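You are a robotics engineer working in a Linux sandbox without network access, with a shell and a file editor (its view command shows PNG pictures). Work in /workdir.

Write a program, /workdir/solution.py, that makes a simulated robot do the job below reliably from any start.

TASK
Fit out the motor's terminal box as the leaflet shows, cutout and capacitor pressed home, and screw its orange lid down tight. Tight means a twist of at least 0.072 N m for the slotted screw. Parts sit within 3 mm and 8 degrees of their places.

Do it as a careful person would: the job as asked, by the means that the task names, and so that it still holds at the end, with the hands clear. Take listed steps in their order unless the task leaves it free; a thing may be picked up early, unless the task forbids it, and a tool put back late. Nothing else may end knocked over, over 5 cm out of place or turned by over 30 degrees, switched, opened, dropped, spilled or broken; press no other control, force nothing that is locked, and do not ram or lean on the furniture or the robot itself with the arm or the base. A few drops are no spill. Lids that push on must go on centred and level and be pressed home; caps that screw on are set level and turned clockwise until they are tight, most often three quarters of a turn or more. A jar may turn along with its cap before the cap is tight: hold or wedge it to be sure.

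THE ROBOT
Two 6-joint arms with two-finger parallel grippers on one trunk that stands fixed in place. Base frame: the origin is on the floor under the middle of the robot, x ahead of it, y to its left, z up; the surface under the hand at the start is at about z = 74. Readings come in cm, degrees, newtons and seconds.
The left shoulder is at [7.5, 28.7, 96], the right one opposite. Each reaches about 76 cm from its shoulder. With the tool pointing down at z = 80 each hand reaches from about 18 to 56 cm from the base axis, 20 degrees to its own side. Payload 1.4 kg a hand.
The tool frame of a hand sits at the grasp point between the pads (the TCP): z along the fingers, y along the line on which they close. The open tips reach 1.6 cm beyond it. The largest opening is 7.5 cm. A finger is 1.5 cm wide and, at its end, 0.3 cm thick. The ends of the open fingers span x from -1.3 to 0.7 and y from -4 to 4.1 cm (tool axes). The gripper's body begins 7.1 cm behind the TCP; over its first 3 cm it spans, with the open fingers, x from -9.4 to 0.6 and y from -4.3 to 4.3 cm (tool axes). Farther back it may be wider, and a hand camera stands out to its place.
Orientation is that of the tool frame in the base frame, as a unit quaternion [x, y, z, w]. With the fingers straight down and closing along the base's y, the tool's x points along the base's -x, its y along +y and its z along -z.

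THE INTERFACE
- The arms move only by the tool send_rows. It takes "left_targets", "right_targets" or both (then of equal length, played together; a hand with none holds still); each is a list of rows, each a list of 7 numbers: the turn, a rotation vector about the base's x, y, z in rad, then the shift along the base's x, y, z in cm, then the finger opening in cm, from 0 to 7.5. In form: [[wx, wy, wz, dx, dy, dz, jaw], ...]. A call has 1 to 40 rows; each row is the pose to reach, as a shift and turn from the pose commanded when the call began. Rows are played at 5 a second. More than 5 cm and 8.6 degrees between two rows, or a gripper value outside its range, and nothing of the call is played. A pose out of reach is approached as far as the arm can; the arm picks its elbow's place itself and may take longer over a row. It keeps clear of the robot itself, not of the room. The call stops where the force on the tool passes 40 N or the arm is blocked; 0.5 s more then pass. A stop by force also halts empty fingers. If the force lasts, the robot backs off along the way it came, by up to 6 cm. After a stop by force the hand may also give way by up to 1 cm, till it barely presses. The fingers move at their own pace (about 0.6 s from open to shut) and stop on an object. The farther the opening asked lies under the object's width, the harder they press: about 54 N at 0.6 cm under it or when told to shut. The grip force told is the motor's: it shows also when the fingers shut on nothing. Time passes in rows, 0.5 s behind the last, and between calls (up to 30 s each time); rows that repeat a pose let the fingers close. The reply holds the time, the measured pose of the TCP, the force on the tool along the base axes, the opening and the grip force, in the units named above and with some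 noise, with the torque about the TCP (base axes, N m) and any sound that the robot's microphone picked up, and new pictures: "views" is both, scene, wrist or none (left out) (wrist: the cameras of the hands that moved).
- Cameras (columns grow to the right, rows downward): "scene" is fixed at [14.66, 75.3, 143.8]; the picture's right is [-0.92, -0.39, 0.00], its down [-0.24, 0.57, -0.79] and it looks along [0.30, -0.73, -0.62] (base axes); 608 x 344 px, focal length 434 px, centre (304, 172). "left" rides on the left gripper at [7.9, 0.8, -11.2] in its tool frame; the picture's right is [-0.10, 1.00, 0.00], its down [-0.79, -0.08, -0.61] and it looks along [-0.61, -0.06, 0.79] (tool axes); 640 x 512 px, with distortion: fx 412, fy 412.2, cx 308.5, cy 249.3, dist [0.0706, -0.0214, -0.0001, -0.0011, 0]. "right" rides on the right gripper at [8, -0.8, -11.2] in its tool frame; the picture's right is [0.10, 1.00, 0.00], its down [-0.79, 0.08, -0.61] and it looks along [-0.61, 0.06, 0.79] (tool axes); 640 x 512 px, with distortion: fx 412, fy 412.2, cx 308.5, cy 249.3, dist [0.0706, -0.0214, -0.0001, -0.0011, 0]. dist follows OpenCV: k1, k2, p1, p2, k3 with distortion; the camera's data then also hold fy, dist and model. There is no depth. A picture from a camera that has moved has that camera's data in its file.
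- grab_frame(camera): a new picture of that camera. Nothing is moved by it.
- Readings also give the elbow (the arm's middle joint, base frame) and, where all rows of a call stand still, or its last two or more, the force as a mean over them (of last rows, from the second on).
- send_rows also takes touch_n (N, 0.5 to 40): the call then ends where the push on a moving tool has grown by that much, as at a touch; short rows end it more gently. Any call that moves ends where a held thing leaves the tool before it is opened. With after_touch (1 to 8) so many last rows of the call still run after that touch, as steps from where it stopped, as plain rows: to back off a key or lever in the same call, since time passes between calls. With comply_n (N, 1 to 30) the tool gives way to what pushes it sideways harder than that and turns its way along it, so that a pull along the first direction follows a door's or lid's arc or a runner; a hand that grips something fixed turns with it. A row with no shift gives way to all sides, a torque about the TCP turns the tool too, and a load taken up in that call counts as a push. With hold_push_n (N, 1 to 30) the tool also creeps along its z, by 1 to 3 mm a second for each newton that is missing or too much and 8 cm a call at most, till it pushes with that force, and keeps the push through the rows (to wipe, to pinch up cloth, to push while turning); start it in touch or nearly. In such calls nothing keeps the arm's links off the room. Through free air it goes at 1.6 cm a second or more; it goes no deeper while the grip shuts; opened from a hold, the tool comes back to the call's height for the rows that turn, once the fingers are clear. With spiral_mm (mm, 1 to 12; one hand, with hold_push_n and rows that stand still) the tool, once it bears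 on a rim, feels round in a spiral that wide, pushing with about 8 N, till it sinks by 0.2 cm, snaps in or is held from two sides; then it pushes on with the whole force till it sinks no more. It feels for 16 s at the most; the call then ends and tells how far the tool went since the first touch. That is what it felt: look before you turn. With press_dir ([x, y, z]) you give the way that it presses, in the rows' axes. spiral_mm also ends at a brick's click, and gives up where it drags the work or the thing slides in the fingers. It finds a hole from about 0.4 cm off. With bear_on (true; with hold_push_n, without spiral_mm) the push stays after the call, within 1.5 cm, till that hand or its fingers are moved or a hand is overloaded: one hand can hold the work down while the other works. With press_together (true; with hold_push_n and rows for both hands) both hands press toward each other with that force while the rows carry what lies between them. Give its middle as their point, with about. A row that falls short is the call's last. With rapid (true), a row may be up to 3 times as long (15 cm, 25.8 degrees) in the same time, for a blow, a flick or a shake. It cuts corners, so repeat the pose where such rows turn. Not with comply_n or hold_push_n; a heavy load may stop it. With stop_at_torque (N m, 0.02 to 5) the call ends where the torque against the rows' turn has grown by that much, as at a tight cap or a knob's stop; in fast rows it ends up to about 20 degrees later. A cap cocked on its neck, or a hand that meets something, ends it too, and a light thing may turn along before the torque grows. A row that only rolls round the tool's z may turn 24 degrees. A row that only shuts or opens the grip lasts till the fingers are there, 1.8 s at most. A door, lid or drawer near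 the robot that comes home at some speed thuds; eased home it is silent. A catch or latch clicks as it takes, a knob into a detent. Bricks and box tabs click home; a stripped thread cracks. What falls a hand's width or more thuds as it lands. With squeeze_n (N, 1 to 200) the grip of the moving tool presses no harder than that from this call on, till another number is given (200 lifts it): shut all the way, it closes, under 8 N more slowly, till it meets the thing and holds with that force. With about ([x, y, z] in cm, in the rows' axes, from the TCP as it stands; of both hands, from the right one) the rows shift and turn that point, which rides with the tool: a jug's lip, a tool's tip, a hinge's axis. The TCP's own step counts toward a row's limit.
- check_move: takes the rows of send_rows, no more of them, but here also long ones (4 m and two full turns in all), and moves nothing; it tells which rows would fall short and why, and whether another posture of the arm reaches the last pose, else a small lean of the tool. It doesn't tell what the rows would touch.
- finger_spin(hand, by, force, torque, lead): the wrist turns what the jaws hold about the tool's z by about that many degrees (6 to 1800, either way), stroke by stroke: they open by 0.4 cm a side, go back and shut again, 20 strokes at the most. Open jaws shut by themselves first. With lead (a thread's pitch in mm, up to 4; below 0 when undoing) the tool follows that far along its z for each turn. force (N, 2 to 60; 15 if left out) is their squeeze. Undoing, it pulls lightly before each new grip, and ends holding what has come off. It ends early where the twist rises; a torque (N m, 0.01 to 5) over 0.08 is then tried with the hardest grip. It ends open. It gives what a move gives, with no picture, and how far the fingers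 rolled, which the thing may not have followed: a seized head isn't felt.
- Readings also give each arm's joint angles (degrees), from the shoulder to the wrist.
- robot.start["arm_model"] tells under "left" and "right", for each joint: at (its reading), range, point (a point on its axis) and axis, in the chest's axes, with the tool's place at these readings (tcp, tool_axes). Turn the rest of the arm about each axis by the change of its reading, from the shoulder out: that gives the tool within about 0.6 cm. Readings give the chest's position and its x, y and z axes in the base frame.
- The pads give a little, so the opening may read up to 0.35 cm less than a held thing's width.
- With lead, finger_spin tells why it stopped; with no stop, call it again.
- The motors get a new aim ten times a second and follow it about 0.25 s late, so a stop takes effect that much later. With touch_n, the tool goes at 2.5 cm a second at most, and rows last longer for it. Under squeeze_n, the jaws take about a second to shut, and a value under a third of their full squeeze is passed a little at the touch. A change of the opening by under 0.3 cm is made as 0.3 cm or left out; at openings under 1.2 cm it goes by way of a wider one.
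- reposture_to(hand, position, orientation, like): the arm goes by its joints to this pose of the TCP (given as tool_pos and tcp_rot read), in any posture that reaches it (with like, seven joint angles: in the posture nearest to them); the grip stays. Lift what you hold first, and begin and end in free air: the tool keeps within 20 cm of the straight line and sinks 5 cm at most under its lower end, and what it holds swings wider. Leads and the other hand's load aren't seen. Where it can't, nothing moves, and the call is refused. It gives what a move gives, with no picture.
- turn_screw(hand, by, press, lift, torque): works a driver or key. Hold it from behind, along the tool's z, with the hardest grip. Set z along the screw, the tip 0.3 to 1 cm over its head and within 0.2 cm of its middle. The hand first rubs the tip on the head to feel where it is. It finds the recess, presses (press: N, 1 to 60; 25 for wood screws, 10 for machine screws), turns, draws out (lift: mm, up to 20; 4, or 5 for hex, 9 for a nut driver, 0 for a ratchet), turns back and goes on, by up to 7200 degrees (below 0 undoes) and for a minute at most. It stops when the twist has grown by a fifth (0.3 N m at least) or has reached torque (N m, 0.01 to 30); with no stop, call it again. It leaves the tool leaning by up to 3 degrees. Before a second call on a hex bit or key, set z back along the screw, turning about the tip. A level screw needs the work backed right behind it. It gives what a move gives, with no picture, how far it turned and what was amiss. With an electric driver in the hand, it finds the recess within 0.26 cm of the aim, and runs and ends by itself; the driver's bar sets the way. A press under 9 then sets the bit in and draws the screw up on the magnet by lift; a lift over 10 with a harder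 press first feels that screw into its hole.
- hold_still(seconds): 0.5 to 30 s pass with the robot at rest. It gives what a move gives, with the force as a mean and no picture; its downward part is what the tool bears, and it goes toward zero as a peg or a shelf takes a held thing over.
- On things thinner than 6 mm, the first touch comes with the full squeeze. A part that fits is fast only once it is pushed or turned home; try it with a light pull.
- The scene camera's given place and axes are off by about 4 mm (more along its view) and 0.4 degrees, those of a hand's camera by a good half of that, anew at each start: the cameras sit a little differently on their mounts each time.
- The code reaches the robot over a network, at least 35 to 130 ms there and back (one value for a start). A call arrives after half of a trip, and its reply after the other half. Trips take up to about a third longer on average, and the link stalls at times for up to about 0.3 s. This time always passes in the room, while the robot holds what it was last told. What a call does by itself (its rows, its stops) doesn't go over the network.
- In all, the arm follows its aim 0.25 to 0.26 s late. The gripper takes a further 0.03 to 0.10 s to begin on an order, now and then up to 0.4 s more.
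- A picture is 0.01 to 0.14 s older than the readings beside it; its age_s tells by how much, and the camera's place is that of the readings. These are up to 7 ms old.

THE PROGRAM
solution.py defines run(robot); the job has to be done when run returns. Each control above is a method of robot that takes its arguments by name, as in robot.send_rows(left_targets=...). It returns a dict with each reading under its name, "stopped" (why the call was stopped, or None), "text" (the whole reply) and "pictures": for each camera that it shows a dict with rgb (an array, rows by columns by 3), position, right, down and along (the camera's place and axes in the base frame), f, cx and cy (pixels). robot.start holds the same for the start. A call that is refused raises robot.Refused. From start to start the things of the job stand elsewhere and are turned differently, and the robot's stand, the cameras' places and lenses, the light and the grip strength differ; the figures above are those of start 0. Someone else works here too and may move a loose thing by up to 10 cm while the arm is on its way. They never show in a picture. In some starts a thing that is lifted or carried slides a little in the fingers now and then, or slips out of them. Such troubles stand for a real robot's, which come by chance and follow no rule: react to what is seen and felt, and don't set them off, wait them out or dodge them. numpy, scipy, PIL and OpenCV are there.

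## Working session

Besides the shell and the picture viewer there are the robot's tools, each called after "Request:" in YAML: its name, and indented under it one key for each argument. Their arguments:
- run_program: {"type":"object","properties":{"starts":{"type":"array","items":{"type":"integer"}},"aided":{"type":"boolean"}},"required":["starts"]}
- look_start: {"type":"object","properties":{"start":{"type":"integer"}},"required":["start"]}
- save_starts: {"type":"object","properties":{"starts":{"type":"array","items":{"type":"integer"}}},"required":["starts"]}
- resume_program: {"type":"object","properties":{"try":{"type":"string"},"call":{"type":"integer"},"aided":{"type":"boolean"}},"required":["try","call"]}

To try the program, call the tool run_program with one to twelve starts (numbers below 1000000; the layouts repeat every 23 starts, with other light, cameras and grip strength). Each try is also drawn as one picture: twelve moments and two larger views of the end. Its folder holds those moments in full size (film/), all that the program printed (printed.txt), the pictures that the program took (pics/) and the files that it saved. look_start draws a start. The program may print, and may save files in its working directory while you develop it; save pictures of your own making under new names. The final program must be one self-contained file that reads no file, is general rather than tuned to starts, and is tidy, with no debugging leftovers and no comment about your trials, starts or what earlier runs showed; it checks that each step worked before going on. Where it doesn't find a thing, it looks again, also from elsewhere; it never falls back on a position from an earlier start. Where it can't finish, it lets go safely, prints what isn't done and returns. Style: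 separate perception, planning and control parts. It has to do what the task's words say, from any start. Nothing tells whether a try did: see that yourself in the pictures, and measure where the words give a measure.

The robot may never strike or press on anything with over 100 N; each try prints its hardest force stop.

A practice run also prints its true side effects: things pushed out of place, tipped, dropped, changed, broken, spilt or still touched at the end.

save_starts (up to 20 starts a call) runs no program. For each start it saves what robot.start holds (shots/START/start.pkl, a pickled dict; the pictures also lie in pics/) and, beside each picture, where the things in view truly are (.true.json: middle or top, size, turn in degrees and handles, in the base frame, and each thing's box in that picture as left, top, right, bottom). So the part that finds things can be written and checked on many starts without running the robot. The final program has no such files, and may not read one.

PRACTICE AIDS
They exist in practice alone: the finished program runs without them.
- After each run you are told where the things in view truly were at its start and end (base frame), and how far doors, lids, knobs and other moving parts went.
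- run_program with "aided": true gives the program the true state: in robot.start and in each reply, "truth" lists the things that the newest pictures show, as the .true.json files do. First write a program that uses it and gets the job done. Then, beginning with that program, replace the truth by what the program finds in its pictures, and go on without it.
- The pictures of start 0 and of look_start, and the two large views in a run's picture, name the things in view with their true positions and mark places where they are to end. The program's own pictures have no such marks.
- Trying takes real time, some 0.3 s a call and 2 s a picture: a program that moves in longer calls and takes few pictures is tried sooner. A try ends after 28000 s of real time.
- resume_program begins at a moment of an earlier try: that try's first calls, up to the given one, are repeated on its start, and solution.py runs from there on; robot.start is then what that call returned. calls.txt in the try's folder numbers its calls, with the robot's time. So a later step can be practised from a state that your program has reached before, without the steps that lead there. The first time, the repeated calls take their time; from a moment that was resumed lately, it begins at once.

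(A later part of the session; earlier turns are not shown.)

```bash
cd /workdir; cat src/70_fitting.py
```

```text
class Load:
    """A part in a hand: its grip is its pose in the tool's frame."""

    def __init__(self, hand, part, grip, width):
        self.hand, self.part, self.grip, self.width = hand, part, grip, width

    def felt(self):
        return -0.36 < self.hand.opening - self.width < 0.25

    def like(self, grip):
        return angle_between(self.grip, grip) < 5 and np.linalg.norm((self.grip - grip)[:3, 3]) < 0.3

    def easiest(self, stations, space, nearer=0.0):
        """The station at which the part is best let go as it is held now, with the fingers allowed nearer to things."""
        eased = [Station(s.pose, s.spare, s.rise, s.touch - nearer, s.steepest) for s in stations]
        return easiest_stop(eased, space, self.grip, self.width)

    def check(self, view, screens=(), least=2.0):
        """Makes sure that the part is still held; returns whether it has moved by more than least pixels."""
        fit = fit_held(view, self.part, self.grip, screens)
        if not self.felt() or fit.share < 0.45:
            raise Trouble(f"the {self.part.name} is not in the fingers as it should be")
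        before = view.tool @ self.grip
        ends = np.array([self.part.low, self.part.high])
        moved = np.abs(view.project(ends, fit.pose) - view.project(ends, before)).max() > least
        if moved:
            self.grip = inverse(view.tool) @ fit.pose
        return moved


class Site:
    """The box, or the lid once it is on, as one arm's camera last saw it, with the parts that are in it."""

    def __init__(self, cell, hand):
        self.cell, self.hand, self.pose = cell, hand, cell.box
        self.shape = closed_box(cell.lid_slip) if any(part is LID for part, _ in cell.placed) else BOX
        self.parts = [(part.shape, seat) for part, seat in cell.placed if self.shape is BOX or part is SCREW]

    def screens(self):
        return [(shape, self.pose @ seat) for shape, seat in self.parts + [(self.shape, np.eye(4))]]

    def sight(self, held=()):
        """Takes a picture and fits the site's pose to it; held lists shapes and their grips."""
        return self.fit_to(self.hand.look(), held)

    def fit_to(self, view, held=(), wide=False):
        screens = self.screens()[:-1] + [(shape, view.tool @ grip) for shape, grip in held]
        level = frame(rz(heading(self.pose[:3, 0])), self.pose[:3, 3])
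        known, tilt = (self.pose, 0.7) if self.shape is BOX else (level, 0.25)
        self.fit = track_box(view, self.shape, known, belief((tilt, tilt, 0.7), 0.5), screens, wide)
        if self.fit.share < 0.45 or self.fit.count < 25:
            self.cell.astray = True
            raise Trouble("the box does not look as expected")
        self.pose = self.fit.pose
        if self.fit.share > 0.8 and self.fit.count > 90:
            self.cell.follow_box(self.pose)
        return view


class Approach:
    """A held part on its way to a seat. Offsets are those of its lowest point, in the site's axes."""

    flicker, spread = 2.0, 1.0

    def __init__(self, load, site, station, space, rng):
        self.load, self.hand, self.site, self.station, self.space, self.rng = load, load.hand, site, station, space, rng
        self.seating, self.doubt, self.first_grip = SEATINGS[load.part], None, load.grip
        self.seat = shift(z=-self.seating.release) @ inverse(site.pose) @ station.pose

    def tool(self, offset):
        return self.site.pose @ shift(*offset) @ self.seat @ inverse(self.load.grip)

    def offset(self):
        foot = [self.load.part.low * Z]
        return (apply(inverse(self.site.pose) @ self.hand.pose @ self.load.grip, foot) - apply(self.seat, foot))[0]

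    def sight(self):
        view = self.site.sight([(self.load.part.shape, self.load.grip)])
        if self.load.check(view, self.site.screens(), self.flicker if self.doubt else 2.0) or self.doubt is None:
            sight = unit((view.tool @ self.load.grip - view.pose)[:3, 3]) @ self.site.pose[:3, :3]
            self.doubt = Doubt(sight, self.spread, self.rng)
            if not (self.load.like(self.first_grip) or self.load.easiest([self.station], self.space, 0.3)):
                raise Trouble(f"the {self.load.part.name} has slid too far in the fingers")

    def first_aim(self):
        return np.zeros(3)

    def is_inside(self, aim):
        return (self.offset() - aim)[2] < self.seating.inside

    def work_in(self, command, height):
        """Pushes straight down on a part that is only part of the way in, and rocks it a little."""
        if height < self.seating.inside:
            return
        for newtons in (3, 6):
            here = self.offset()
            for sway in (0.25 * X, -0.25 * X, 0.25 * Y, -0.25 * Y, 0 * Z):
                self.hand.bear(self.tool(here + sway - 0.3 * Z), (self.site.pose @ self.seat)[:3, 3], newtons, 1)
            if self.offset()[2] < self.seating.inside - 0.25:
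                break
        self.sight()

    def find_way_in(self, tries=30):
        """Touches down lightly till the part sinks past the height at which a miss is stopped, correcting the
        command each time by a share of the miss that the camera saw. Returns the command for the seat."""
        seating, entry, doubt = self.seating, max(self.seating.ledges), None
        self.hand.reach(self.tool((0, 0, entry + 0.7)), 0.3)
        self.sight()
        for count in range(tries):
            if doubt is not self.doubt:
                aim = self.first_aim()
                doubt, command, since = self.doubt, self.tool(aim), count
            command[2, 3] = self.tool(aim)[2, 3]
            self.hand.dip(command, *((entry + 0.7, seating.trial) if count > since else (entry + 1, entry + 0.5)))
            self.sight()
            if (self.offset() - aim)[2] < entry - 0.2 and np.linalg.norm(self.offset()[:2]) < 0.5:
                self.work_in(command, (self.offset() - aim)[2])
            last, miss, inside = aim, self.offset() - aim, self.is_inside(aim)
            aside = np.linalg.norm(miss[:2])
            if inside and aside < 0.5 and abs(miss[1]) < seating.slack * (1 + count / 10):
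                return command
            if not inside and count > since and doubt is self.doubt:
                self.doubt.stopped_at(self.offset(), seating.ledges)
                aim, miss = self.doubt.aim(self.rng), miss * min(1.0, 0.5 / aside)
            command[:3, 3] += self.site.pose[:3, :3] @ (aim - last - max(0.4, 1 / (1 + 0.4 * (count - since))) * miss)
        raise Trouble(f"the {self.load.part.name} does not go in")

    def lower(self, command):
        """Lowers the part that has found its way in, and pushes on it."""
        if self.seating.push:
            heights = np.arange(self.seating.trial, -0.1, -0.3)
            self.hand.follow([self.hand.arm.solve(shift(z=z) @ command) for z in (*heights, -0.1)])
        for newtons in np.arange(3, self.seating.push + 1, 3):
            if not self.hand.snapped:
                self.hand.bear(shift(z=-0.1) @ command, (self.site.pose @ self.seat)[:3, 3], newtons)
        self.hand.ease()

    def go_in(self):
        self.sight()
        self.lower(self.find_way_in())


class HeldTooDeep(Trouble):
    """A screw does not stand out far enough from the fingertips."""


class Threading(Approach):
    """A screw on its way through the lid into the box. The pictures don't tell its height well, so that is felt,
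    and it is let go only when it stands in the thread."""

    flicker, spread, groundings = 4.0, 1.7, 0

    def first_aim(self):
        """Touches the lid beside the hole."""
        beside = 0.4 * np.sign(self.seat[:3, 3]) * (1, 1, 0)
        command = self.tool(beside)
        self.hand.dip(command, SHANK_LENGTH + 1, SHANK_LENGTH + 0.5)
        self.sight()
        command[:2, 3] -= self.site.pose[:2, :2] @ (self.offset() - beside)[:2]
        self.hand.dip(command, SHANK_LENGTH + 0.7, self.seating.trial - 0.1)
        self.sight()
        self.doubt.stopped_at(self.offset(), self.seating.ledges)
        return self.doubt.aim(self.rng)

    def is_inside(self, aim):
        """Whether the screw is surely past the box's rim, or likely so with the fingertips down on the lid."""
        chance = self.doubt.chance_below(self.offset()[2], min(self.seating.ledges) - 0.08)
        grounded = lowest_point(inverse(self.site.pose) @ self.hand.pose, self.hand.opening) < LID_PLATE + 0.1
        self.groundings += grounded and chance <= 0.4
        if self.groundings > 2:
            raise HeldTooDeep("the fingertips meet the lid before the screw is in")
        return chance > (0.4 if grounded else 0.9)

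    def work_in(self, command, height):
        self.hand.follow([self.hand.arm.solve(shift(z=z) @ command) for z in (0.4, 0.2, 0.0, 0.0)])
        self.sight()


class Covering(Approach):
    """The lid on its way onto the box. It hides the box, which is therefore sighted from beside it."""

    def lookouts(self):
        """Offsets at which the box is in sight: on both sides of it where the arm can get there."""
        offsets = np.array([(x, 0, self.seating.above) for x in (-5.5, 5.5, -4, 4)])
        tools = np.array([self.tool(offset) for offset in offsets])
        cost = sum(self.space.work_cost(shift(z=z) @ tools, self.load.width) for z in (0, 1))
        if not np.isfinite(cost).any():
            raise Trouble("the box cannot be seen past the lid")
        return offsets[np.isfinite(cost)][:2]

    def aim_from(self, lookouts):
        poses = []
        for offset in lookouts:
            self.hand.reach(self.tool(offset + Z))
            self.hand.dip(self.tool(offset), 1, 0)
            self.sight()
            poses.append(self.site.pose)
        self.site.pose = poses[0] @ from_twist(twist(inverse(poses[0]) @ poses[-1]) / 2)
        self.hand.reach(self.tool(self.seating.above * Z))

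    def hover(self):
        """The command that brings the lid right over the box, as it lies in the fingers after that."""
        for _ in range(4):
            command = self.hand.land(self.tool(0 * Z), 1.7, 0.9)
            if not self.load.check(self.hand.look()):
                return command
        raise Trouble("the lid keeps sliding in the fingers")

    def set_on(self, command):
        """Lowers the lid till its lips are between the walls, and a little to one side if they land on these.
        Returns whether that worked."""
        asides, aim = itertools.cycle((0.1, -0.1, 0.2, -0.2, 0.0)), 0.0
        for count in range(11):
            self.hand.dip(command, 1.5, self.seating.trial)
            x, y, z = self.offset()
            inside = z < self.seating.inside + 0.006 * count
            if inside and abs(y) < self.seating.slack * (1 + count / 3):
                return True
            if not inside and count % 2 and self.load.check(self.hand.look(), least=4.0):
                break
            aim, gain = x if inside else next(asides) if abs(x - aim) < 0.06 else aim, max(0.7 - 0.1 * count, 0.4)
            command = shift(*self.site.pose[:3, :3] @ (0.7 * (aim - x), -gain * y, 0)) @ command
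        self.hand.reach(shift(z=self.seating.above) @ self.hand.pose, 0.3)
        return False

    def go_in(self):
        for _ in range(3):
            self.load.check(self.hand.look())
            self.aim_from(self.lookouts())
            if self.set_on(self.hover()):
                return
        raise Trouble("the lid does not go onto the box")


class Driver:
    """Turns one screw home with the fingertips, stroke by stroke."""

    def __init__(self, site, tools):
        self.site, self.hand, self.tools = site, site.hand, tools
        self.commands, self.sure, self.press = None, 0, STROKE_PRESS

    def miss(self):
        """How far the fingertips are from where a stroke begins."""
        return (apply(self.hand.pose, [TIP_Z * Z]) - apply(self.site.pose @ self.tools[0], [TIP_Z * Z]))[0]

    def take_hold(self):
        """Comes down around the head and shuts the fingers on it; the camera checks the first landings."""
        hand = self.hand
        for count in range(8):
            hand.dip(self.commands[0], STROKE_LIFT, -self.press)
            if self.sure < 2 or np.linalg.norm(self.miss()[:2]) > 0.15:
                self.site.sight()
                miss = self.miss()
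                self.commands[:, :2, 3] -= (0.8 if count == self.sure == 0 else 0.5) * miss[:2]
                self.commands[:, 2, 3] = (self.site.pose @ self.tools)[:, 2, 3]
                self.sure = self.sure + 1 if np.linalg.norm(miss[:2]) < 0.12 else 0
                if np.linalg.norm(miss[:2]) > 0.2:
                    continue
                if miss[2] > 0.25 and self.press < 0.6:
                    self.press += 0.1
            hand.set_jaw(0)
            if 0.6 < hand.opening < 1.1:
                return
            self.sure = 0
            self.let_go(0)
        raise Trouble("a screw's head cannot be gripped")

    def let_go(self, step):
        """Opens the fingers at a step of the stroke. Shut ones rise first, lest they wedge between head and hood."""
        if self.hand.opening < 0.6:
            self.hand.follow([self.hand.arm.solve(shift(z=STROKE_LIFT) @ self.commands[step])] * 3)
        self.hand.set_jaw(STROKE_OPENING)

    def stroke(self):
        """One turn and the way back; returns the degrees turned and whether the twist ended the turn."""
        hand, tight = self.hand, False
        self.take_hold()
        postures = hand.arm.solve(shift(z=-self.press) @ self.commands)
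        try:
            hand.follow([*postures[1:], postures[-1]], stop_at_torque=TIGHT_TORQUE)
        except Stopped as stop:
            tight, self.sure = "torque" in str(stop), min(self.sure, 1)
        reached = int(np.argmin(np.linalg.norm(postures - hand.posture, axis=1)))
        turned, held = 5.0 * reached, hand.opening > 0.6
        self.let_go(reached)
        hand.follow(hand.arm.solve(shift(z=STROKE_LIFT) @ self.commands[[reached, *range(reached, -1, -1)]]))
        return turned * held, tight and held and turned < 45

    def tighten(self, degrees):
        """Strokes till the twist has stopped two of them in a row; False if these degrees don't lead to that."""
        self.site.sight()
        self.commands, stops = self.site.pose @ self.tools, 0
        while degrees > 0 and stops < 2:
            turned, tight = self.stroke()
            degrees, stops = degrees - max(turned, 30), stops + 1 if tight else 0
        return stops == 2


class Fitter(Workcell):
    """Takes the parts from the bench and puts them into their places."""

    def __init__(self, robot):
        super().__init__(robot)
        self.aimed, self.depths, self.manner = None, collections.defaultdict(float), None

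    def grip_deeper(self, by):
        """Changes how far the fingertips go past a screw's head when they come as they did last time."""
        self.depths[self.manner] = np.clip(self.depths[self.manner] + by, -0.3, 0.3)

    def touch_down(self, hand, thing, move):
        """Sets the open fingertips on the bench, which tells how far away that is, and then around a thing: the
        nearer to their lowest corner, the less they have to keep clear of the place that it goes to."""
        lean = (thing.pose @ move.tool)[2, 0]
        self.manner = hand.name, lean > 0
        grasp = move.tool @ shift(x=lean * (0.25 * (lean > 0) + 0.42 * (not move.final) + 2 * self.depths[self.manner]))
        command = thing.pose @ grasp
        for count in range(7):
            hand.dip(command, 1.5, -0.5 if count else -0.7)
            thing.pose = pose = find_at_fingertips(hand.look(), thing)
            miss = (pose @ grasp - hand.pose)[:2, 3]
            if np.hypot(*miss @ rz(heading(hand.pose[:3, 1]))[:2, :2] * (0.45, 1)) < 0.1 + 0.025 * count:
                return
            command = frame((pose @ grasp)[:3, :3], (*(command[:2, 3] + miss / (1 + 0.3 * count)), (pose @ grasp)[2, 3]))
        raise Trouble(f"the fingers do not get around the {thing.part.name}")

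    def pick(self, thing, move):
        hand, part = self.hands[move.hand], thing.part
        self.travel(hand, hand.arm.solve(shift(z=BENCH_RISE) @ thing.pose @ move.tool), move.opening)
        pose = find_again(hand.look(), thing)
        if pose is None:
            if thing.on_box():
                self.lose(thing)
            raise Trouble(f"the {part.name} is no longer where it was")
        thing.pose = pose
        if part is SCREW:
            self.touch_down(hand, thing, move)
        else:
            hand.settle(shift(z=0.8) @ pose @ move.tool, (0.1, 0.1, 0.3), 3)
            hand.reach(pose @ move.tool, 0.3)
        self.load = self.pinch_askew(hand, thing, move) if move.askew else self.grip_squarely(hand, thing, move)
        by_an_edge = part is SCREW and hand.opening < 0.735 and self.depths[self.manner] < 0.2
        if by_an_edge or not self.load.felt():
            if part is SCREW:
                self.grip_deeper(0.12)
            self.let_go(BENCH_RISE, BENCH_SPARE)
            raise Trouble(f"the fingers did not close on the {part.name} as they should")
        self.loose.remove(thing)
        hand.reach(shift(z=BENCH_RISE) @ hand.pose)
        hand.rest()
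        if not move.askew:
            self.load.check(hand.look(), least=0.0)

    def grip_squarely(self, hand, thing, move):
        grip = move.grip.copy()
        grip[[0, 2], 3] = (inverse(hand.pose) @ thing.pose)[[0, 2], 3]
        hand.set_jaw(0)
        return Load(hand, thing.part, grip, move.width)

    def pinch_askew(self, hand, thing, move):
        """Shuts the jaws while the tool sinks, so that the lower finger stays down."""
        posture = hand.arm.solve(shift(z=-move.sink - 0.3 * (thing.part is not LID)) @ hand.pose)
        hand.jaw = (move.opening + move.width) / 2
        hand.send([hand.command + posture - hand.posture], 0.2)
        hand.set_jaw(0)
        return Load(hand, thing.part, move.grip, max(hand.opening, 0.7))

    def rake(self, thing, move):
        """Sets the shut fingertips down behind a part, or on its far edge, and draws it along the bench."""
        hand = self.hands[move.hand]
        self.travel(hand, hand.arm.solve(shift(z=RAKE_RISE) @ thing.pose @ move.tool), 0)
        seen = find_again(hand.look(), thing)
        start = (thing.pose if seen is None else frame(thing.pose[:3, :3], seen[:3, 3])) @ move.tool
        hand.settle(shift(z=0.7) @ start, (0.1, 0.1, 0.3), 3)
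        hand.reach(shift(z=-0.5) @ start, 0.3)
        thing.pose = shift(*move.stroke - 0.7 * unit(move.stroke)) @ thing.pose
        hand.reach(shift(*move.stroke - 0.5 * Z) @ start, 0.15)
        hand.reach(shift(*move.stroke + RAKE_RISE * Z) @ start, 0.3)
        hand.rest()

    def let_go(self, rise, spare):
        hand, width = self.load.hand, max(self.load.width, self.load.hand.opening)
        hand.set_jaw(width + spare)
        self.load = None
        hand.reach(shift(z=rise) @ hand.pose, 0.3)
        hand.rest()

    def free_stop(self):
        """The station on the bench at which the held part is set down most easily."""
        load, space = self.load, self.space(self.load.hand)
        stops = bench_stops(load.part, range(len(load.part.rests)), space, self.clutter, self.box)
        tight = [Station(stop.pose, 0.5, stop.rise, -0.3) for stop in stops]
        for options in (stops, tight, [any_way_up(stop, load.part, load.grip, load.width) for stop in stops]):
            stop = load.easiest(options, space)
            if stop:
                return stop
        raise Missing(f"there is no room to set the {load.part.name} down")

    def put_down(self, station=None):
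        """Sets the held part down on the bench: at this station if the part lies well in the fingers for that."""
        load, hand = self.load, self.load.hand
        for _ in range(3):
            station, grip = station or self.free_stop(), load.grip
            self.travel(hand, hand.arm.solve(shift(z=station.rise) @ station.pose @ inverse(grip)))
            with contextlib.suppress(Trouble):
                load.check(hand.look())
            if not load.felt():
                raise Trouble(f"the {load.part.name} has slipped out of the fingers")
            if load.like(grip) or load.easiest([station], self.space(hand), 0.4):
                break
            station = None
        else:
            raise Trouble(f"the {load.part.name} keeps sliding in the fingers")
        hand.reach(shift(z=-0.7) @ station.pose @ inverse(load.grip), 0.15)
        hand.ease()
        rest = int(np.argmax([rest[2, :3] @ station.pose[2, :3] for rest in load.part.rests]))
        self.loose.append(Thing(load.part, rest, hand.pose @ load.grip))
        self.aimed = None
        self.let_go(station.rise, station.spare)

    def insert(self, station):
        """Sets the held part into its seat and lets go. The site and the seat that it aims at are kept."""
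        hand, kind = self.load.hand, {LID: Covering, SCREW: Threading}.get(self.load.part, Approach)
        approach = kind(self.load, Site(self, hand), station, self.space(hand), self.rng)
        self.travel(hand, hand.arm.solve(approach.tool(approach.seating.above * Z)))
        self.aimed = approach.site, approach.seat
        for either in self.hands.values():
            either.snapped = False
        try:
            approach.go_in()
        except HeldTooDeep:
            self.grip_deeper(-0.15)
            raise
        self.let_go(station.rise, station.spare)

    def poise(self, place, newtons, opening, yaws):
        """Brings the fingertips over a place in the box's frame. Returns the hand, the tool's pose with them at
        the place, and where that is."""
        plan = plan_press([self.space(hand) for hand in self.usable], self.box @ shift(*place), newtons, opening, yaws)
        if plan is None:
            raise Missing("the fingertips cannot get to it")
        hand, tool = self.hands[plan[0]], inverse(self.box) @ plan[1]
        site = Site(self, hand)
        self.travel(hand, hand.arm.solve(shift(z=3) @ self.box @ tool), opening)
        site.sight()
        hand.settle(shift(z=0.9) @ site.pose @ tool, (0.08, 0.08, 0.2), 3)
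        return hand, site.pose @ tool, apply(site.pose, [place])[0]

    def centre_capacitor(self, seat):
        """Slides the capacitor along its clips by shutting the fingers lightly on its two ends."""
        hand, tool, _ = self.poise(seat[:3, 3] + 0.7 * Z, 0, FULL_OPENING, (0, 180))
        hand.settle(tool, (0.15, 0.06, 0.15), 3)
        hand.set_jaw(2 * CAPACITOR.high[1] - 0.2, 5)
        hand.set_jaw(FULL_OPENING)
        hand.reach(shift(z=3) @ tool, 0.3)

    def press_home(self, part, seat):
        """Presses on a part's top with the fingertips, harder and harder till it is heard to snap."""
        opening, sunk = (1.4, 0.25) if part is CAPACITOR else (0.0, 0.0)
        yaws = [yaw for yaw in range(0, 360, 10) if not opening or abs(wrap(yaw - 90, 180)) <= 30]
        hand, tool, top = self.poise(seat[:3, 3] + (part.high - sunk) * Z, HARDEST_PRESS, opening, yaws)
        hand.reach(shift(z=-0.25) @ tool, 0.15)
        with contextlib.suppress(Stopped):
            hand.press(shift(z=-0.25) @ tool, top)
        hand.follow([hand.arm.solve(tool)], 0.5)
        hand.reach(shift(z=3) @ tool, 0.3)

    def goals(self, part, seats):
        """The stations at which a part is let go over these seats."""
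        seating, (spare, touch) = SEATINGS[part], {LID: (1.2, 0.1), SCREW: (0.7, 0.0)}.get(part, (0.5, 0.1))
        rise, steepest = seating.above - seating.release, 45 if part is SCREW else 90
        return [Station(self.box @ shift(z=seating.release) @ seat, spare, rise, touch, steepest) for seat in seats]

    def plan(self, thing, goals):
        """The first move that brings a loose part towards one of the goals, or None."""
        part, spaces = thing.part, [self.space(hand, thing) for hand in self.usable]
        stops = functools.partial(bench_stops, part, part.detours[thing.rest], spaces[0], self.clutter, self.box)
        moves = plan_moves(part, on_bench(part, thing.pose), goals, stops, spaces)
        move = moves[0] if moves else plan_fetch(thing, stops(), spaces, self.rng)
        return move if move and not move.doubtful() else plan_rake(thing, spaces, self.clutter, self.rng) or move

    def next_move(self, thing, goals):
        """Plans a move. Where there is no sure one, more looks clear the map, and then its margins are cut."""
        views, move = [], None
        for count, self.clutter.slack in enumerate((0.0, 0.0, 0.7, 1.5)):
            if count:
                views.append(self.look_at(thing.pose[:3, 3], 25, views))
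                self.study(views[-1:])
            move = self.plan(thing, goals) or move
            if move and not move.doubtful():
                break
        if move is None:
            raise Missing(f"the {thing.part.name} lies where it cannot be gripped")
        return move

    def target(self, move, goals):
        """The station that a move can end at, given how the part truly lies in the fingers; or None."""
        if self.load.like(move.grip):
            return move.target
        stations, nearer = (goals, 0.12) if move.final else ([move.target], 0.4)
        return self.load.easiest(stations, self.space(self.load.hand), nearer)

    def recover(self):
        """After trouble: lifts the hand clear and, if it still holds a part, sets that down on the bench."""
        for hand in self.out:
            with contextlib.suppress(Stopped):
                if not self.load and hand.jaw < hand.opening - 0.3:
                    hand.set_jaw(hand.opening + 0.8)
                if hand.opening < hand.jaw - 0.5 and hand.opening < 1.5:
                    hand.set_jaw(0)
                hand.lead = np.zeros(6)
                hand.reach(shift(z=np.clip(RIM_Z + 5 - hand.pose[2, 3], 0, 3)) @ hand.pose, 0.3)
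                hand.rest()
        if self.load and self.load.hand.opening > 0.25:
            self.put_down()
        elif self.load:
            self.lost.append(self.load.hand.pose[:3, 3])
            self.load = None
        views = []
        while self.astray and len(views) < 3:
            views.append(self.look_at(self.box[:3, 3], 26, views, steepest=35))
            with contextlib.suppress(Trouble):
                Site(self, self.hands[views[-1].hand]).fit_to(views[-1], wide=True)
```

```bash
cd /workdir; cat src/80_steps.py
```

```text
class Job(Fitter):
    """The leaflet's steps, each tried till it is seen to have worked."""

    def __init__(self, robot):
        super().__init__(robot)
        self.holes = [frame(pos=hole + LID_PLATE * Z) for hole in HOLES]

    def persist(self, step, tries=10):
        """Does a step, and starts it over after any trouble that may be mended."""
        for attempt in range(tries):
            try:
                if attempt:
                    self.recover()
                return step()
            except Trouble as trouble:
                if isinstance(trouble, Missing) or attempt == tries - 1:
                    raise
                print(f"Trying again: {trouble}.")
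            finally:
                if self.clutter:
                    self.clutter.slack = 0.0

    def look_over(self):
        self.persist(self.survey, 3)
        self.map_bench(list(PARTS) + [SCREW] * (len(self.holes) - 1))

    def bring(self, part, seats):
        """Fetches a part, if need be by way of other places on the bench, and sets it into one of the seats."""
        goals = self.goals(part, seats)
        for _ in range(6):
            thing = self.locate(part)
            move = self.next_move(thing, goals)
            if move.stroke is not None:
                self.rake(thing, move)
                continue
            self.pick(thing, move)
            station = self.target(move, goals)
            if station and move.final:
                self.insert(station)
                return
            self.put_down(station)
        raise Trouble(f"the {part.name} does not get any nearer to its place")

    def sightings_of(self, place, distance, count=3, near=None, **wishes):
        """Pictures of a place in the box's frame from several sides, each with the site fitted to it. If a hand
        is near a site, its picture comes first."""
        views = []
        if near:
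            with contextlib.suppress(Trouble):
                yield near.sight(), near
        for _ in range(count):
            views.append(self.look_at(apply(self.box, [place])[0], distance, views, **wishes))
            site = Site(self, self.hands[views[-1].hand])
            with contextlib.suppress(Trouble):
                yield site.fit_to(views[-1]), site

    def seated(self, part, site, seat):
        """How far a part is from its seat, or None if it isn't there. Pictures that show it near its seat have to
        outnumber those that show it well away."""
        votes, tolerance = 0, {CAPACITOR: (0.3, 0.8, 0.45), SCREW: (0.45, 0.45, 0.6)}.get(part, (0.3, 0.3, 0.45))
        for view, site in self.sightings_of(seat[:3, 3], 18, 4, site):
            pose = find_seated(view, part, site.pose @ seat, site.screens())
            if pose is not None:
                offset = (inverse(site.pose) @ pose - seat)[:3, 3]
                miss = np.linalg.norm(offset / tolerance)
                votes += int(miss < 1) - int(miss > 1.5)
                if votes > 0:
                    return offset
        return None

    def install(self, part, seats):
        """Sets a part into one of the seats, unless it has dropped into one in a try that went wrong. Returns
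        the seat and how far the part is from it."""
        for fresh in (False, True):
            if fresh:
                self.bring(part, seats)
            if self.aimed:
                site, seat = self.aimed[0], self.aimed[1] @ shift(z=SCREW_STANDS * (part is SCREW))
                offset = self.seated(part, site if fresh else None, seat)
                self.aimed = None
                if offset is not None:
                    self.placed.append((part, seat))
                    return seat, offset
        self.lost.append(self.box[:3, 3])
        raise Trouble(f"the {part.name} is not in its place")

    def fit(self, part):
        seat, offset = self.persist(functools.partial(self.install, part, part.seats))
        off_centre = itertools.chain([abs(offset[1]) > 0.15], itertools.repeat(True))

        def home():
            return not SEATINGS[part].snaps or any(hand.snapped for hand in self.hands.values())

        def press():
            if not home() and part is CAPACITOR and next(off_centre):
                self.centre_capacitor(seat)
            if not home():
                self.press_home(part, seat)
            if not home():
                raise Trouble(f"the {part.name} has not snapped home")

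        self.persist(press, 4)

    def lid_offset(self):
        """The lid's pose in the box's frame, seen from the side; None if no picture shows it on the box."""
        views = []
        for _ in range(4):
            views.append(self.look_at(self.box[:3, 3] - Z, 22, views, self.box[:3, 0], 72, apply(self.box, WALLS.points)))
            offset = lid_on_box(views[-1], self.box)
            if offset is not None:
                return offset
        return None

    def cover(self):
        """Puts the lid on, and lifts and sets it again till its holes are over the box's."""
        aim = np.eye(4)
        for count in range(6):
            self.bring(LID, [aim @ seat for seat in LID.seats])
            self.aimed = None
            self.placed.append((LID, np.eye(4)))
            offset = self.lid_offset()
            if offset is not None and abs(offset[1, 3]) < LID_PLAY + 0.02 * count and offset[2, 3] < LID_LIP / 2:
                self.lid_slip = offset[1, 3]
                self.holes = [shift(y=-self.lid_slip) @ hole for hole in self.holes]
                return
            self.placed.pop()
            self.loose.append(Thing(LID, 0, self.box))
            self.loose[-1].pose = self.box @ (np.eye(4) if offset is None else offset)
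            aim = aim if offset is None or abs(offset[1, 3]) > 0.25 else shift(y=-0.7 * offset[1, 3]) @ aim
        raise Trouble("the lid does not sit squarely on the box")

    def screw_in(self, hole):
        """The entry of the screw that stands in a hole, among the placed parts; or None."""
        return next((p for p in self.placed if p[0] is SCREW and np.allclose(hole[:2, 3], p[1][:2, 3])), None)

    def start_screw(self):
        free = [hole for hole in self.holes if not self.screw_in(hole)]
        self.install(SCREW, [hole @ turn for hole in free for turn in SCREW.seats])

    def screw_height(self, hole):
        """How high a screw's head stands over the lid, seen from the side; None if no picture shows it."""
        for view, site in self.sightings_of(hole[:3, 3], 15, along=self.box[:3, 1], steepest=65):
            height = head_height(view, site.pose @ hole, site.screens())
            if height is not None:
                return height
        return None

    def tighten(self, hole):
        screw = self.screw_in(hole)
        if screw is None:
            raise Missing("there is no screw in this hole")
        others = [entry for entry in self.placed if entry is not screw]
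        self.placed = others
        try:
            plan = plan_strokes([self.space(hand) for hand in self.usable], (self.box @ hole)[:3, 3])
            if plan is None:
                raise Missing("the screw cannot be reached for turning")
            hand = self.hands[plan[0]]
            self.travel(hand, hand.arm.solve(shift(z=STROKE_LIFT + 1) @ plan[1][0]), STROKE_OPENING)
            tight = Driver(Site(self, hand), inverse(self.box) @ plan[1]).tighten(1.4 * SCREW_TURN)
            hand.reach(shift(z=1.5) @ hand.pose)
            height = self.screw_height(hole)
        finally:
            self.placed = others + [screw]
        if not tight or height is None or height > SCREW_SEATED + 0.15:
            raise Trouble("a screw is not yet tight on the lid")
        self.placed = others + [(SCREW, hole @ shift(z=SCREW_SEATED))]

    def steps(self):
        """Each step's name, the step, and whether the later ones depend on it."""
        yield "look over the bench", self.look_over, True
        for part in FITTINGS:
            yield f"fit the {part.name}", functools.partial(self.fit, part), True
        yield "put the lid on", functools.partial(self.persist, self.cover), True
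        for number in range(len(self.holes)):
            yield f"set screw {number + 1}", functools.partial(self.persist, self.start_screw), False
        for number in (0, 3, 1, 2):
            turn = functools.partial(self.tighten, self.holes[number])
            yield f"tighten the screw in hole {number + 1}", functools.partial(self.persist, turn, 4), False

    def withdraw(self):
        """Sets down what a hand still holds and takes both arms away from the work."""
        for step in (self.recover, *(functools.partial(self.park, hand) for hand in self.hands.values())):
            try:
                self.persist(step, 3)
            except Exception as trouble:
                print(f"While withdrawing: {trouble}.")


def run(robot):
    job, undone, blocked = Job(robot), [], False
    for name, step, needed in job.steps():
        try:
            if not blocked:
                step()
                continue
        except Exception as trouble:
            print(f"Could not {name}: {trouble}.")
            job.withdraw()
            blocked = needed or job.load is not None
        undone.append(name)
    job.withdraw()
    print("Not done: " + "; ".join(undone) + "." if undone else "The box is fitted out and its lid is screwed down.")
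```

```bash
cd /workdir; cat src/60_job.py src/50_control.py
```

```text
# ======================================================================================
# The job.
# ======================================================================================

PARKED = {"left": np.radians([50, -25, 105, 70, 0, 0]), "right": np.radians([-50, -25, 105, 70, 0, 0])}
ABOVE_ALL = TABLE_Z + 22
TIGHT_TORQUE, STROKE_PRESS = 0.12, 0.25


class Workcell:
    """The two arms and all that is known about the bench; moves the arms through free air and looks."""

    def __init__(self, robot):
        self.robot, self.rng = robot, np.random.default_rng(0)
        self.hands = {name: Hand(robot, name) for name in HANDS}
        self.usable, self.out = list(self.hands.values()), list(self.hands.values())
        self.box, self.clutter, self.scene = None, None, None
        self.loose, self.placed, self.views, self.sightings = [], [], [], {}
        self.load, self.lost, self.impostors, self.lid_slip, self.astray = None, [], [], 0.0, False

    def space(self, hand, without=None, planned=True):
        """The room for a hand, with the other arm parked or, if not planned ahead, where it is."""
        other = next(h for h in self.hands.values() if h is not hand)
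        things = arm_obstacles(other.arm, PARKED[other.name] if planned else other.posture, FULL_OPENING)
        if self.box is not None:
            things += motor_obstacles(self.box, self.clutter.slack / 2 if self.clutter else 0)
        if self.clutter is None:
            return Space(hand.arm, things, ABOVE_ALL)
        things += [o for part, seat in self.placed for o in part_obstacles(part, self.box @ seat)]
        things += [o for thing in self.loose if thing is not without for o in part_obstacles(thing.part, thing.pose)]
        return Space(hand.arm, things + [self.clutter])

    def drive(self, hand, posture, jaw=None):
        """Moves straight away from what is near, sets the jaws, and goes on to come straight down to a posture."""
        if not hand.anchored:
            hand.anchor()
        jaw, space = hand.jaw if jaw is None else jaw, self.space(hand, planned=False)
        carried = [carried_balls(self.load.part, self.load.grip)] if self.load and self.load.hand is hand else []
        now, then = (np.vstack([hand_balls(hand.name, opening), *carried]) for opening in (hand.opening, max(jaw, 0) or hand.opening))
        both = np.vstack([now, then])
        out, back = way_out(space, hand.posture, now, both), way_out(space, posture, then, then)
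        path = plan_path(space, out[-1], back[-1], both, self.rng)
        if path is None:
            raise Trouble(f"no free path for the {hand.name} arm")
        hand.lead = np.zeros(6)
        if len(out) > 1:
            hand.follow([*out[1:], out[-1]])
        hand.jaw = jaw
        hand.follow([*path, *back[::-1], posture, posture])

    def park(self, hand):
        if hand in self.out:
            self.drive(hand, PARKED[hand.name])
            self.out.remove(hand)

    def travel(self, hand, posture, jaw=None):
        """Moves a hand to a posture, with the other one out of the way."""
        for other in [h for h in self.out if h is not hand]:
            self.park(other)
        self.out = [hand]
        self.drive(hand, posture, jaw)

    def visit(self, hand, postures):
        """Takes a picture from each of the postures that can be reached."""
        views = []
        for posture in tour(postures, hand.posture):
            try:
                self.travel(hand, posture, FULL_OPENING)
            except Trouble:
                continue
            views.append(hand.look())
        return views

    def view_box(self, hand, count):
        space, middle = self.space(hand), self.box[:3, 3] - Z
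        for distances in ((21, 32), (30, 45)):
            postures, cost = viewpoints(space, middle, distances, self.rng, 55, keep=1500)
            if len(postures) > 10:
                break
        used = [view.read for view, fit in self.sightings.items() if fit and view.hand == hand.name]
        self.views += self.visit(hand, spread_out(postures, cost, count, used))

    def calibrate(self):
        """Fits both arms' models and the box's pose to all pictures so far."""
        for hand in self.hands.values():
            own = [view for view in self.views if view.hand == hand.name]
            if len(own) > 2:
                hand.mount = find_mount(own[-12:])
        for view in self.views:
            if view not in self.sightings:
                fit = sight_box(self.hands[view.hand].place(view))
                self.sightings[view] = fit and Fit(inverse(view.pose) @ fit.pose, fit.information)
        seen = {view: fit for view, fit in self.sightings.items() if fit}
        if not seen:
            raise Trouble("the terminal box is not where it was seen")
        poses = np.array([view.pose @ fit.pose for view, fit in seen.items()])
        apart = np.linalg.norm(poses[:, None, :3, 3] - poses[:, :3, 3], axis=2) + angle_between(poses[:, None], poses) / 3
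        middle = int(apart.sum(1).argmin())
        seen = dict(item for item, near in zip(seen.items(), apart[middle] < 12) if near)
        self.box = frame(rz(heading(poses[middle, :3, 0])), (*poses[middle, :2, 3], RIM_Z))
        rows = [(view.hand, view.read, self.hands[view.hand].mount @ fit.pose, fit) for view, fit in seen.items()]
        arms, self.box, misses = calibrate(rows, self.box)
        for hand in self.hands.values():
            hand.arm = arms[hand.name]
            hand.wood = wood_colour([view for view in self.views if view.hand == hand.name], self.box)
        for view in self.views:
            self.hands[view.hand].place(view)
        good = [row[0] for row, miss in zip(rows, misses) if miss < 6]
        self.usable = [hand for hand in self.hands.values() if good.count(hand.name) > 1]
        return misses

    def find_box(self):
        """Looks for the box with the scene camera and, if that doesn't show it, with the hands' cameras."""
        self.scene = View(self.robot.grab_frame(camera="scene")["pictures"]["scene"])
        score, pose = max((search_box(v) for v in (self.scene, View(self.robot.start["pictures"]["scene"]))), key=first)
        for bearing in (0, -35, 35, -70, 70):
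            for hand in self.hands.values():
                if score > 0.45:
                    self.box = pose
                    return
                self.views += self.visit(hand, [np.radians([bearing, -15, 85, 70, 0, 0])])
                score, pose = search_box(self.views[-1])
        raise Trouble("the terminal box was not found")

    def follow_box(self, seen):
        """Takes over a sighting of the box that differs by more than the calibration's errors: it was pushed."""
        self.astray = False
        if abs(wrap(heading(seen[:3, 0]) - heading(self.box[:3, 0]))) > 1.5 or np.linalg.norm((seen - self.box)[:2, 3]) > 1.1:
            self.box = frame(rz(heading(seen[:3, 0])), (*seen[:2, 3], RIM_Z))

    def bench_points(self, spacing=4.0, radius=44.0):
        steps = np.arange(-radius, radius + 1, spacing)
        points = np.array([(x, y, 0) for x in steps for y in steps if np.hypot(x, y) < radius])
        points += (*self.box[:2, 3], TABLE_Z)
        reach = np.min([np.linalg.norm(points[:, :2] - base[:2], axis=1) for base in ARM_BASE.values()], 0)
        return points[(reach < 78) & (points[:, 0] > -15)]

    def lenses(self):
        return {view.hand: view for view in self.views if view.opening > FULL_OPENING - 0.5}

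    def survey(self):
        for hand in self.hands.values():
            self.park(hand)
        self.find_box()
        for hand in self.hands.values():
            self.view_box(hand, 5)
        self.calibrate()
        spaces = [self.space(hand) for hand in self.usable]
        sweep = plan_sweep(spaces, self.lenses(), self.views, self.bench_points(), self.box, self.rng)
        for hand in sorted(self.usable, key=lambda h: h not in self.out):
            self.views += self.visit(hand, sweep[hand.name])
        self.calibrate()

    def map_bench(self, wanted):
        self.clutter, self.loose = Clutter(self.box), []
        self.take_stock(self.study(self.views), wanted)

    def study(self, views):
        """Enters pictures into the map, and returns the groups of spots that they show."""
        spots = []
        for view in views:
            self.clutter.carve(view)
            spots += find_spots(view, self.box)
        self.clutter.rebuild()
        return group_spots([spot for spot in spots if self.clutter.on_top(spot.place)])

    def take_stock(self, groups, wanted):
        known = self.loose + [thing for thing in self.impostors if thing.part in wanted]
        found = assign([g for g in groups if not any(thing.shows_as(g[0]) for thing in known)], wanted, self.box)
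        for thing in found:
            self.clutter.explained[thing] = self.clutter.footprint(thing.part.shape, thing.pose)
        self.clutter.rebuild()
        self.loose += found
        return found

    def look_at(self, place, distance, earlier=(), along=None, steepest=50.0, show=None):
        """A picture of a place from a side unlike those of earlier ones. If possible it is taken along a level
        direction, either way, and shows some given points past the fingers."""

        def judge(lens, cameras):
            sights = unit(place - cameras[:, :3, 3])
            cost = sum(3 * np.exp(-8 * np.sum((sights - unit(place - view.pose[:3, 3])) ** 2, 1)) for view in earlier)
            if along is not None:
                cost -= 8 * np.minimum(np.abs(sights @ along), 0.9 * np.sin(np.radians(steepest)))
            if show is not None:
                cost += 8 * np.mean(~lens.sees(lens.lens(apply(inverse(cameras), show)), 10), 1)
            return cost

        for distances in ((distance, 1.3 * distance), (1.3 * distance, 2 * distance), (2 * distance, 2 * distance + 20)):
            options = []
            for hand in self.usable:
                own = functools.partial(judge, self.lenses()[hand.name])
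                postures, cost = viewpoints(self.space(hand), place, distances, self.rng, steepest, own)
                cost += 0.01 * np.linalg.norm((postures - hand.posture) * JOINT_REACH, axis=1) + 0.4 * (hand not in self.out)
                options += [(cost[k], hand, postures[k]) for k in np.argsort(cost)[:2]]
            for _, hand, posture in sorted(options, key=first):
                seen = self.visit(hand, [posture])
                if seen:
                    return seen[0]
        raise Trouble(f"no view of {np.round(place[:2])} can be had")

    def inspect(self, thing):
        """Looks at a loose part from close by till it is clear how it lies; returns whether it is still there."""
        part, views, spots, seen = thing.part, [], [], None
        if thing.on_box():
            return True
        for _ in range(4):
            along = thing.pose[:3, 1] if part is CAPACITOR else None
            views.append(self.look_at(thing.pose[:3, 3], max(17, 3.2 * part.radius), views, along))
            spots += [g[0] for g in self.study(views[-1:]) if thing.shows_as(g[0])]
            seen = spots and recognise(sorted(spots, key=lambda spot: -spot.clearness), part, self.box)
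            if seen and seen.score > 0.6 and seen.lead > (0.1 if part is CAPACITOR else 0.03):
                break
            if not seen and len(views) > 1:
                break
        if not seen or seen.score < 0.55:
            self.impostors += [thing] if seen else []
            self.lose(thing)
            return False
        thing.rest, thing.pose = seen.rest, seen.pose
        return True

    def lose(self, thing):
        self.loose.remove(thing)
        self.lost.append(thing.pose[:3, 3])
        self.clutter.explained.pop(thing, None)
        self.clutter.rebuild()

    def search(self, part):
        """Looks for a part around the place where something was lost, and then all over the bench."""
        views = []
        while self.lost:
            place = np.array([*self.lost.pop()[:2], TABLE_Z])
            for _ in range(3):
                with contextlib.suppress(Trouble):
                    views.append(self.look_at(place, 28, views))
                if self.take_stock(self.study(views), [part]):
                    return
        sweep = plan_sweep([self.space(h) for h in self.usable], self.lenses(), views, self.bench_points(), self.box, self.rng)
        for hand in sorted(self.usable, key=lambda h: h not in self.out):
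            views += self.visit(hand, sweep[hand.name])
        self.take_stock(self.study(views), [part])

    def locate(self, part):
        """A loose part of this kind that has just been seen from close by."""
        for searches in range(5):
            self.impostors = self.impostors if searches % 4 else []
            if searches:
                self.search(part)
            for thing in sorted((t for t in self.loose if t.part is part), key=lambda t: -t.score):
                if self.inspect(thing):
                    return thing
        raise Missing(f"no {part.name} was found")


# ======================================================================================
# Control of one arm. Poses and postures are true ones: the readings corrected by the calibration.
# ======================================================================================

PLAY, STRAIGHTEST_ELBOW, MOST_GIVE = np.radians([1.1, 28.0, 10.0])
HARDEST_PRESS = 30


class Trouble(Exception):
    """A step went wrong in a way that looking again and starting over may mend."""


class Stopped(Trouble):
    """The robot ended a call early."""


class Missing(Trouble):
    """A part was not found, or something else is wrong that starting over will not mend."""


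class Hand:
    def __init__(self, robot, name):
        self.robot, self.name = robot, name
        self.told, self.arm, self.mount, self.wood = Arm(name), Arm(name), CAMERA_MOUNT[name], None
        self.snapped, self.anchored = False, True
        self.take(robot.start)
        self.command, self.lead = self.read.copy(), np.zeros(6)
        self.jaw = float(np.clip(self.opening, 0, FULL_OPENING))

    def take(self, reply):
        """Fuses the rounded joint angles and the rounded tool pose of a reply."""
        name, side = self.name, 1 if self.name == "left" else -1
        angles = np.radians(reply[name + "_joint angles"])[[0, 1, 3, 4, 5, 6]]
        joints = (angles - (0, 0, 0, 0, np.pi / 2, 0)) * (-side, 1, 1, 1, side, side)
        tool = frame(Rotation.from_quat(reply[name + "_tcp_rot"]).as_matrix(), reply[name + "_tool_pos"])
        model = self.told.forward(joints)
        miss = np.r_[log_rot(tool[:3, :3] @ model[:3, :3].T), tool[:3, 3] - model[:3, 3], np.zeros(6)]
        scale = np.r_[[1e-3] * 3, [7e-3] * 3, [6e-4] * 6]
        rows = np.vstack([self.told.jacobian(joints), np.eye(6)]) / scale[:, None]
        self.read = joints + np.linalg.lstsq(rows, miss / scale, rcond=None)[0]
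        self.opening, self.force = reply[name + "_opening"], np.array(reply[name + "_force"])
        self.reply = reply

    @property
    def posture(self):
        return self.read + self.arm.error(self.read)

    @property
    def pose(self):
        return self.arm.forward(self.posture)

    def play(self, commands, jaws, **options):
        """Plays one row for each command (joint angles as they are read)."""
        origin, tools = self.told.forward(self.command), self.told.forward(np.array(commands))
        rows = np.c_[log_rot(tools[:, :3, :3] @ origin[:3, :3].T), tools[:, :3, 3] - origin[:3, 3], jaws]
        try:
            self.take(self.robot.send_rows(**{self.name + "_targets": rows.tolist()}, **options))
        except self.robot.Refused as refusal:
            raise Stopped(f"a move was refused ({refusal})") from refusal
        self.command, self.jaw = commands[-1], jaws[-1]
        self.snapped |= "snap" in self.reply["text"] or "click" in self.reply["text"]
        if self.reply["stopped"] or "out of reach" in self.reply["text"]:
            reason = self.reply["stopped"] or f"a pose was out of the {self.name} arm's reach"
            self.anchor()
            raise Stopped(reason)

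    def anchor(self):
        """Commands the pose that is read. Rows count from the commanded pose, which a stop leaves unknown."""
        self.command, self.lead, self.anchored = self.read.copy(), np.zeros(6), False
        tool = self.told.forward(self.command)
        pose = {"position": tool[:3, 3].tolist(), "orientation": Rotation.from_matrix(tool[:3, :3]).as_quat().tolist()}
        with contextlib.suppress(self.robot.Refused):
            self.take(self.robot.reposture_to(hand=self.name, like=list(self.reply[self.name + "_joint angles"]), **pose))
            self.anchored = not self.reply["stopped"]

    def send(self, commands, pace=1.0, **options):
        """Goes through commands, split into rows of a length that the robot takes. The elbow is kept bent, as a
        stretched arm neither keeps its course nor reads forces well."""
        rows, last = [], self.command
        for command in commands:
            command = command + max(STRAIGHTEST_ELBOW - command[2], 0) * np.array([0, -0.5, 1, -0.5, 0, 0])
            probe = self.told.forward(last + (command - last) * np.linspace(0, 1, 9)[:, None])
            length = np.linalg.norm(np.diff(probe[:, :3, 3], axis=0), axis=1).max() * 8 / 3.5
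            turn = max(angle_between(probe[:-1], probe[1:]).max() * 8 / 8.0, np.degrees(np.abs(command - last).max()) / 9.0)
            count = int(max(length, turn) / pace) + 1
            rows += [last + (command - last) * k / count for k in range(1, count + 1)]
            last = command
        for first in range(0, len(rows), 20):
            self.play(rows[first : first + 20], [self.jaw] * len(rows[first : first + 20]), **options)

    def rest(self, rows=2):
        self.send([self.command] * rows)

    def follow(self, postures, pace=1.0, **options):
        self.send([q - self.arm.error(q - self.arm.offsets) + self.lead for q in postures], pace, **options)

    def reach(self, pose, pace=0.5, **options):
        """Goes straight to a pose."""
        here = self.pose
        turn, way = log_rot(pose[:3, :3] @ here[:3, :3].T), pose[:3, 3] - here[:3, 3]
        count = int(max(np.linalg.norm(way) / 3.0, np.degrees(np.linalg.norm(turn)) / 6.0) / pace) + 1
        shares = np.arange(1, count + 1) / count
        poses = np.array([frame(exp_rot(s * turn) @ here[:3, :3], here[:3, 3] + s * way) for s in shares])
        self.follow(self.arm.solve(poses), **options)

    def settle(self, pose, tolerance=(0.08, 0.08, 0.2), tries=4, point=(0, 0, TIP_Z)):
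        """Goes to a pose in free air and corrects the command till the arm has come to rest close to it."""
        goal = self.arm.solve(pose)
        for _ in range(tries):
            self.reach(pose)
            miss = (apply(pose, [point]) - apply(self.pose, [point]))[0]
            if np.all(np.abs(miss) < tolerance) and angle_between(pose, self.pose) < 1.0:
                return True
            self.lead = np.clip(self.lead + 0.7 * (goal - self.posture), -0.08, 0.08)
        return False

    def dip(self, pose, high, low):
        """Rises to one height over a pose and comes straight down to another. Every joint comes in from the same
        side each time, so that friction and play shift the landing by the same amount."""
        line = self.arm.solve(np.array([shift(z=z) @ pose for z in np.linspace(high, low, int((high - low) / 0.25) + 2)]))
        way = (line[0] - line[-1]) / (high - low)
        aside = np.where(way > 0, 1, -1) * np.maximum(PLAY - 0.7 * np.abs(way), 0) * (1, 0.3, 0, 0, 1, 1)
        self.lead = np.zeros(6)
        self.follow([line[0], line[0] + aside, line[0] + aside, line[0] + 0.3 * aside, line[0], *line, line[-1]])

    def land(self, pose, high, low, tries=6):
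        """Dips over a pose till the readings say that the tool is right above it; returns the pose commanded."""
        command = pose
        for count in range(tries):
            self.dip(command, high, low)
            miss = twist(inverse(self.pose) @ shift(z=low) @ pose)
            if np.linalg.norm(miss * (6, 6, 6, 1, 1, 0.4)) < 0.05 + 0.015 * count:
                break
            command = command @ from_twist(miss / (1 + 0.3 * count))
        return command

    def bear(self, pose, point, newtons, rows=2):
        """Pushes straight down at a point: each joint is commanded on by as much as it gives under that load.
        Returns False if it has to push less hard, as the robot would take the arm for blocked."""
        posture = self.arm.solve(pose)
        give = self.arm.give(posture, point, newtons)
        excess = max(np.abs(give).max() / MOST_GIVE, 1.0)
        self.follow([posture + give / excess] * rows, 0.5)
        return excess == 1.0

    def press(self, pose, point):
        """Pushes down harder and harder till something snaps: as far as it can by the joints' give, and from there
        on by letting the robot creep."""
        bearing = True
        for newtons in (*range(4, HARDEST_PRESS, 3), *[HARDEST_PRESS] * 5):
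            if self.snapped:
                break
            if bearing:
                bearing = self.bear(pose, point, newtons) and newtons < 24
            else:
                self.play([self.command] * 8, [self.jaw] * 8, hold_push_n=newtons, press_dir=[0, 0, -1])
                self.anchored = False
        if not self.anchored:
            self.anchor()

    def ease(self):
        """Takes back whatever the arm presses with."""
        self.lead = np.zeros(6)
        self.follow([self.posture], 0.5)

    def set_jaw(self, opening, squeeze=200):
        self.jaw = float(np.clip(opening, 0, FULL_OPENING))
        self.send([self.command], squeeze_n=squeeze)

    def look(self):
        view = View(self.robot.grab_frame(camera=self.name)["pictures"][self.name])
        view.read = self.told.solve(view.pose @ inverse(CAMERA_MOUNT[self.name]))
        view.hand, view.opening = self.name, self.opening
        return self.place(view)

    def place(self, view):
        """Gives one of this hand's views the camera pose that the present calibration implies."""
        view.tool = self.arm.forward(view.read + self.arm.error(view.read))
        view.pose, view.wood = view.tool @ self.mount, self.wood
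        view.blind = view.paint(finger_shape(view.opening, np.vstack([FINGER, FINGER_ROOT[1:]])), view.tool, 3)
        view.blind[BODY_ROW:] = True
        return view
```

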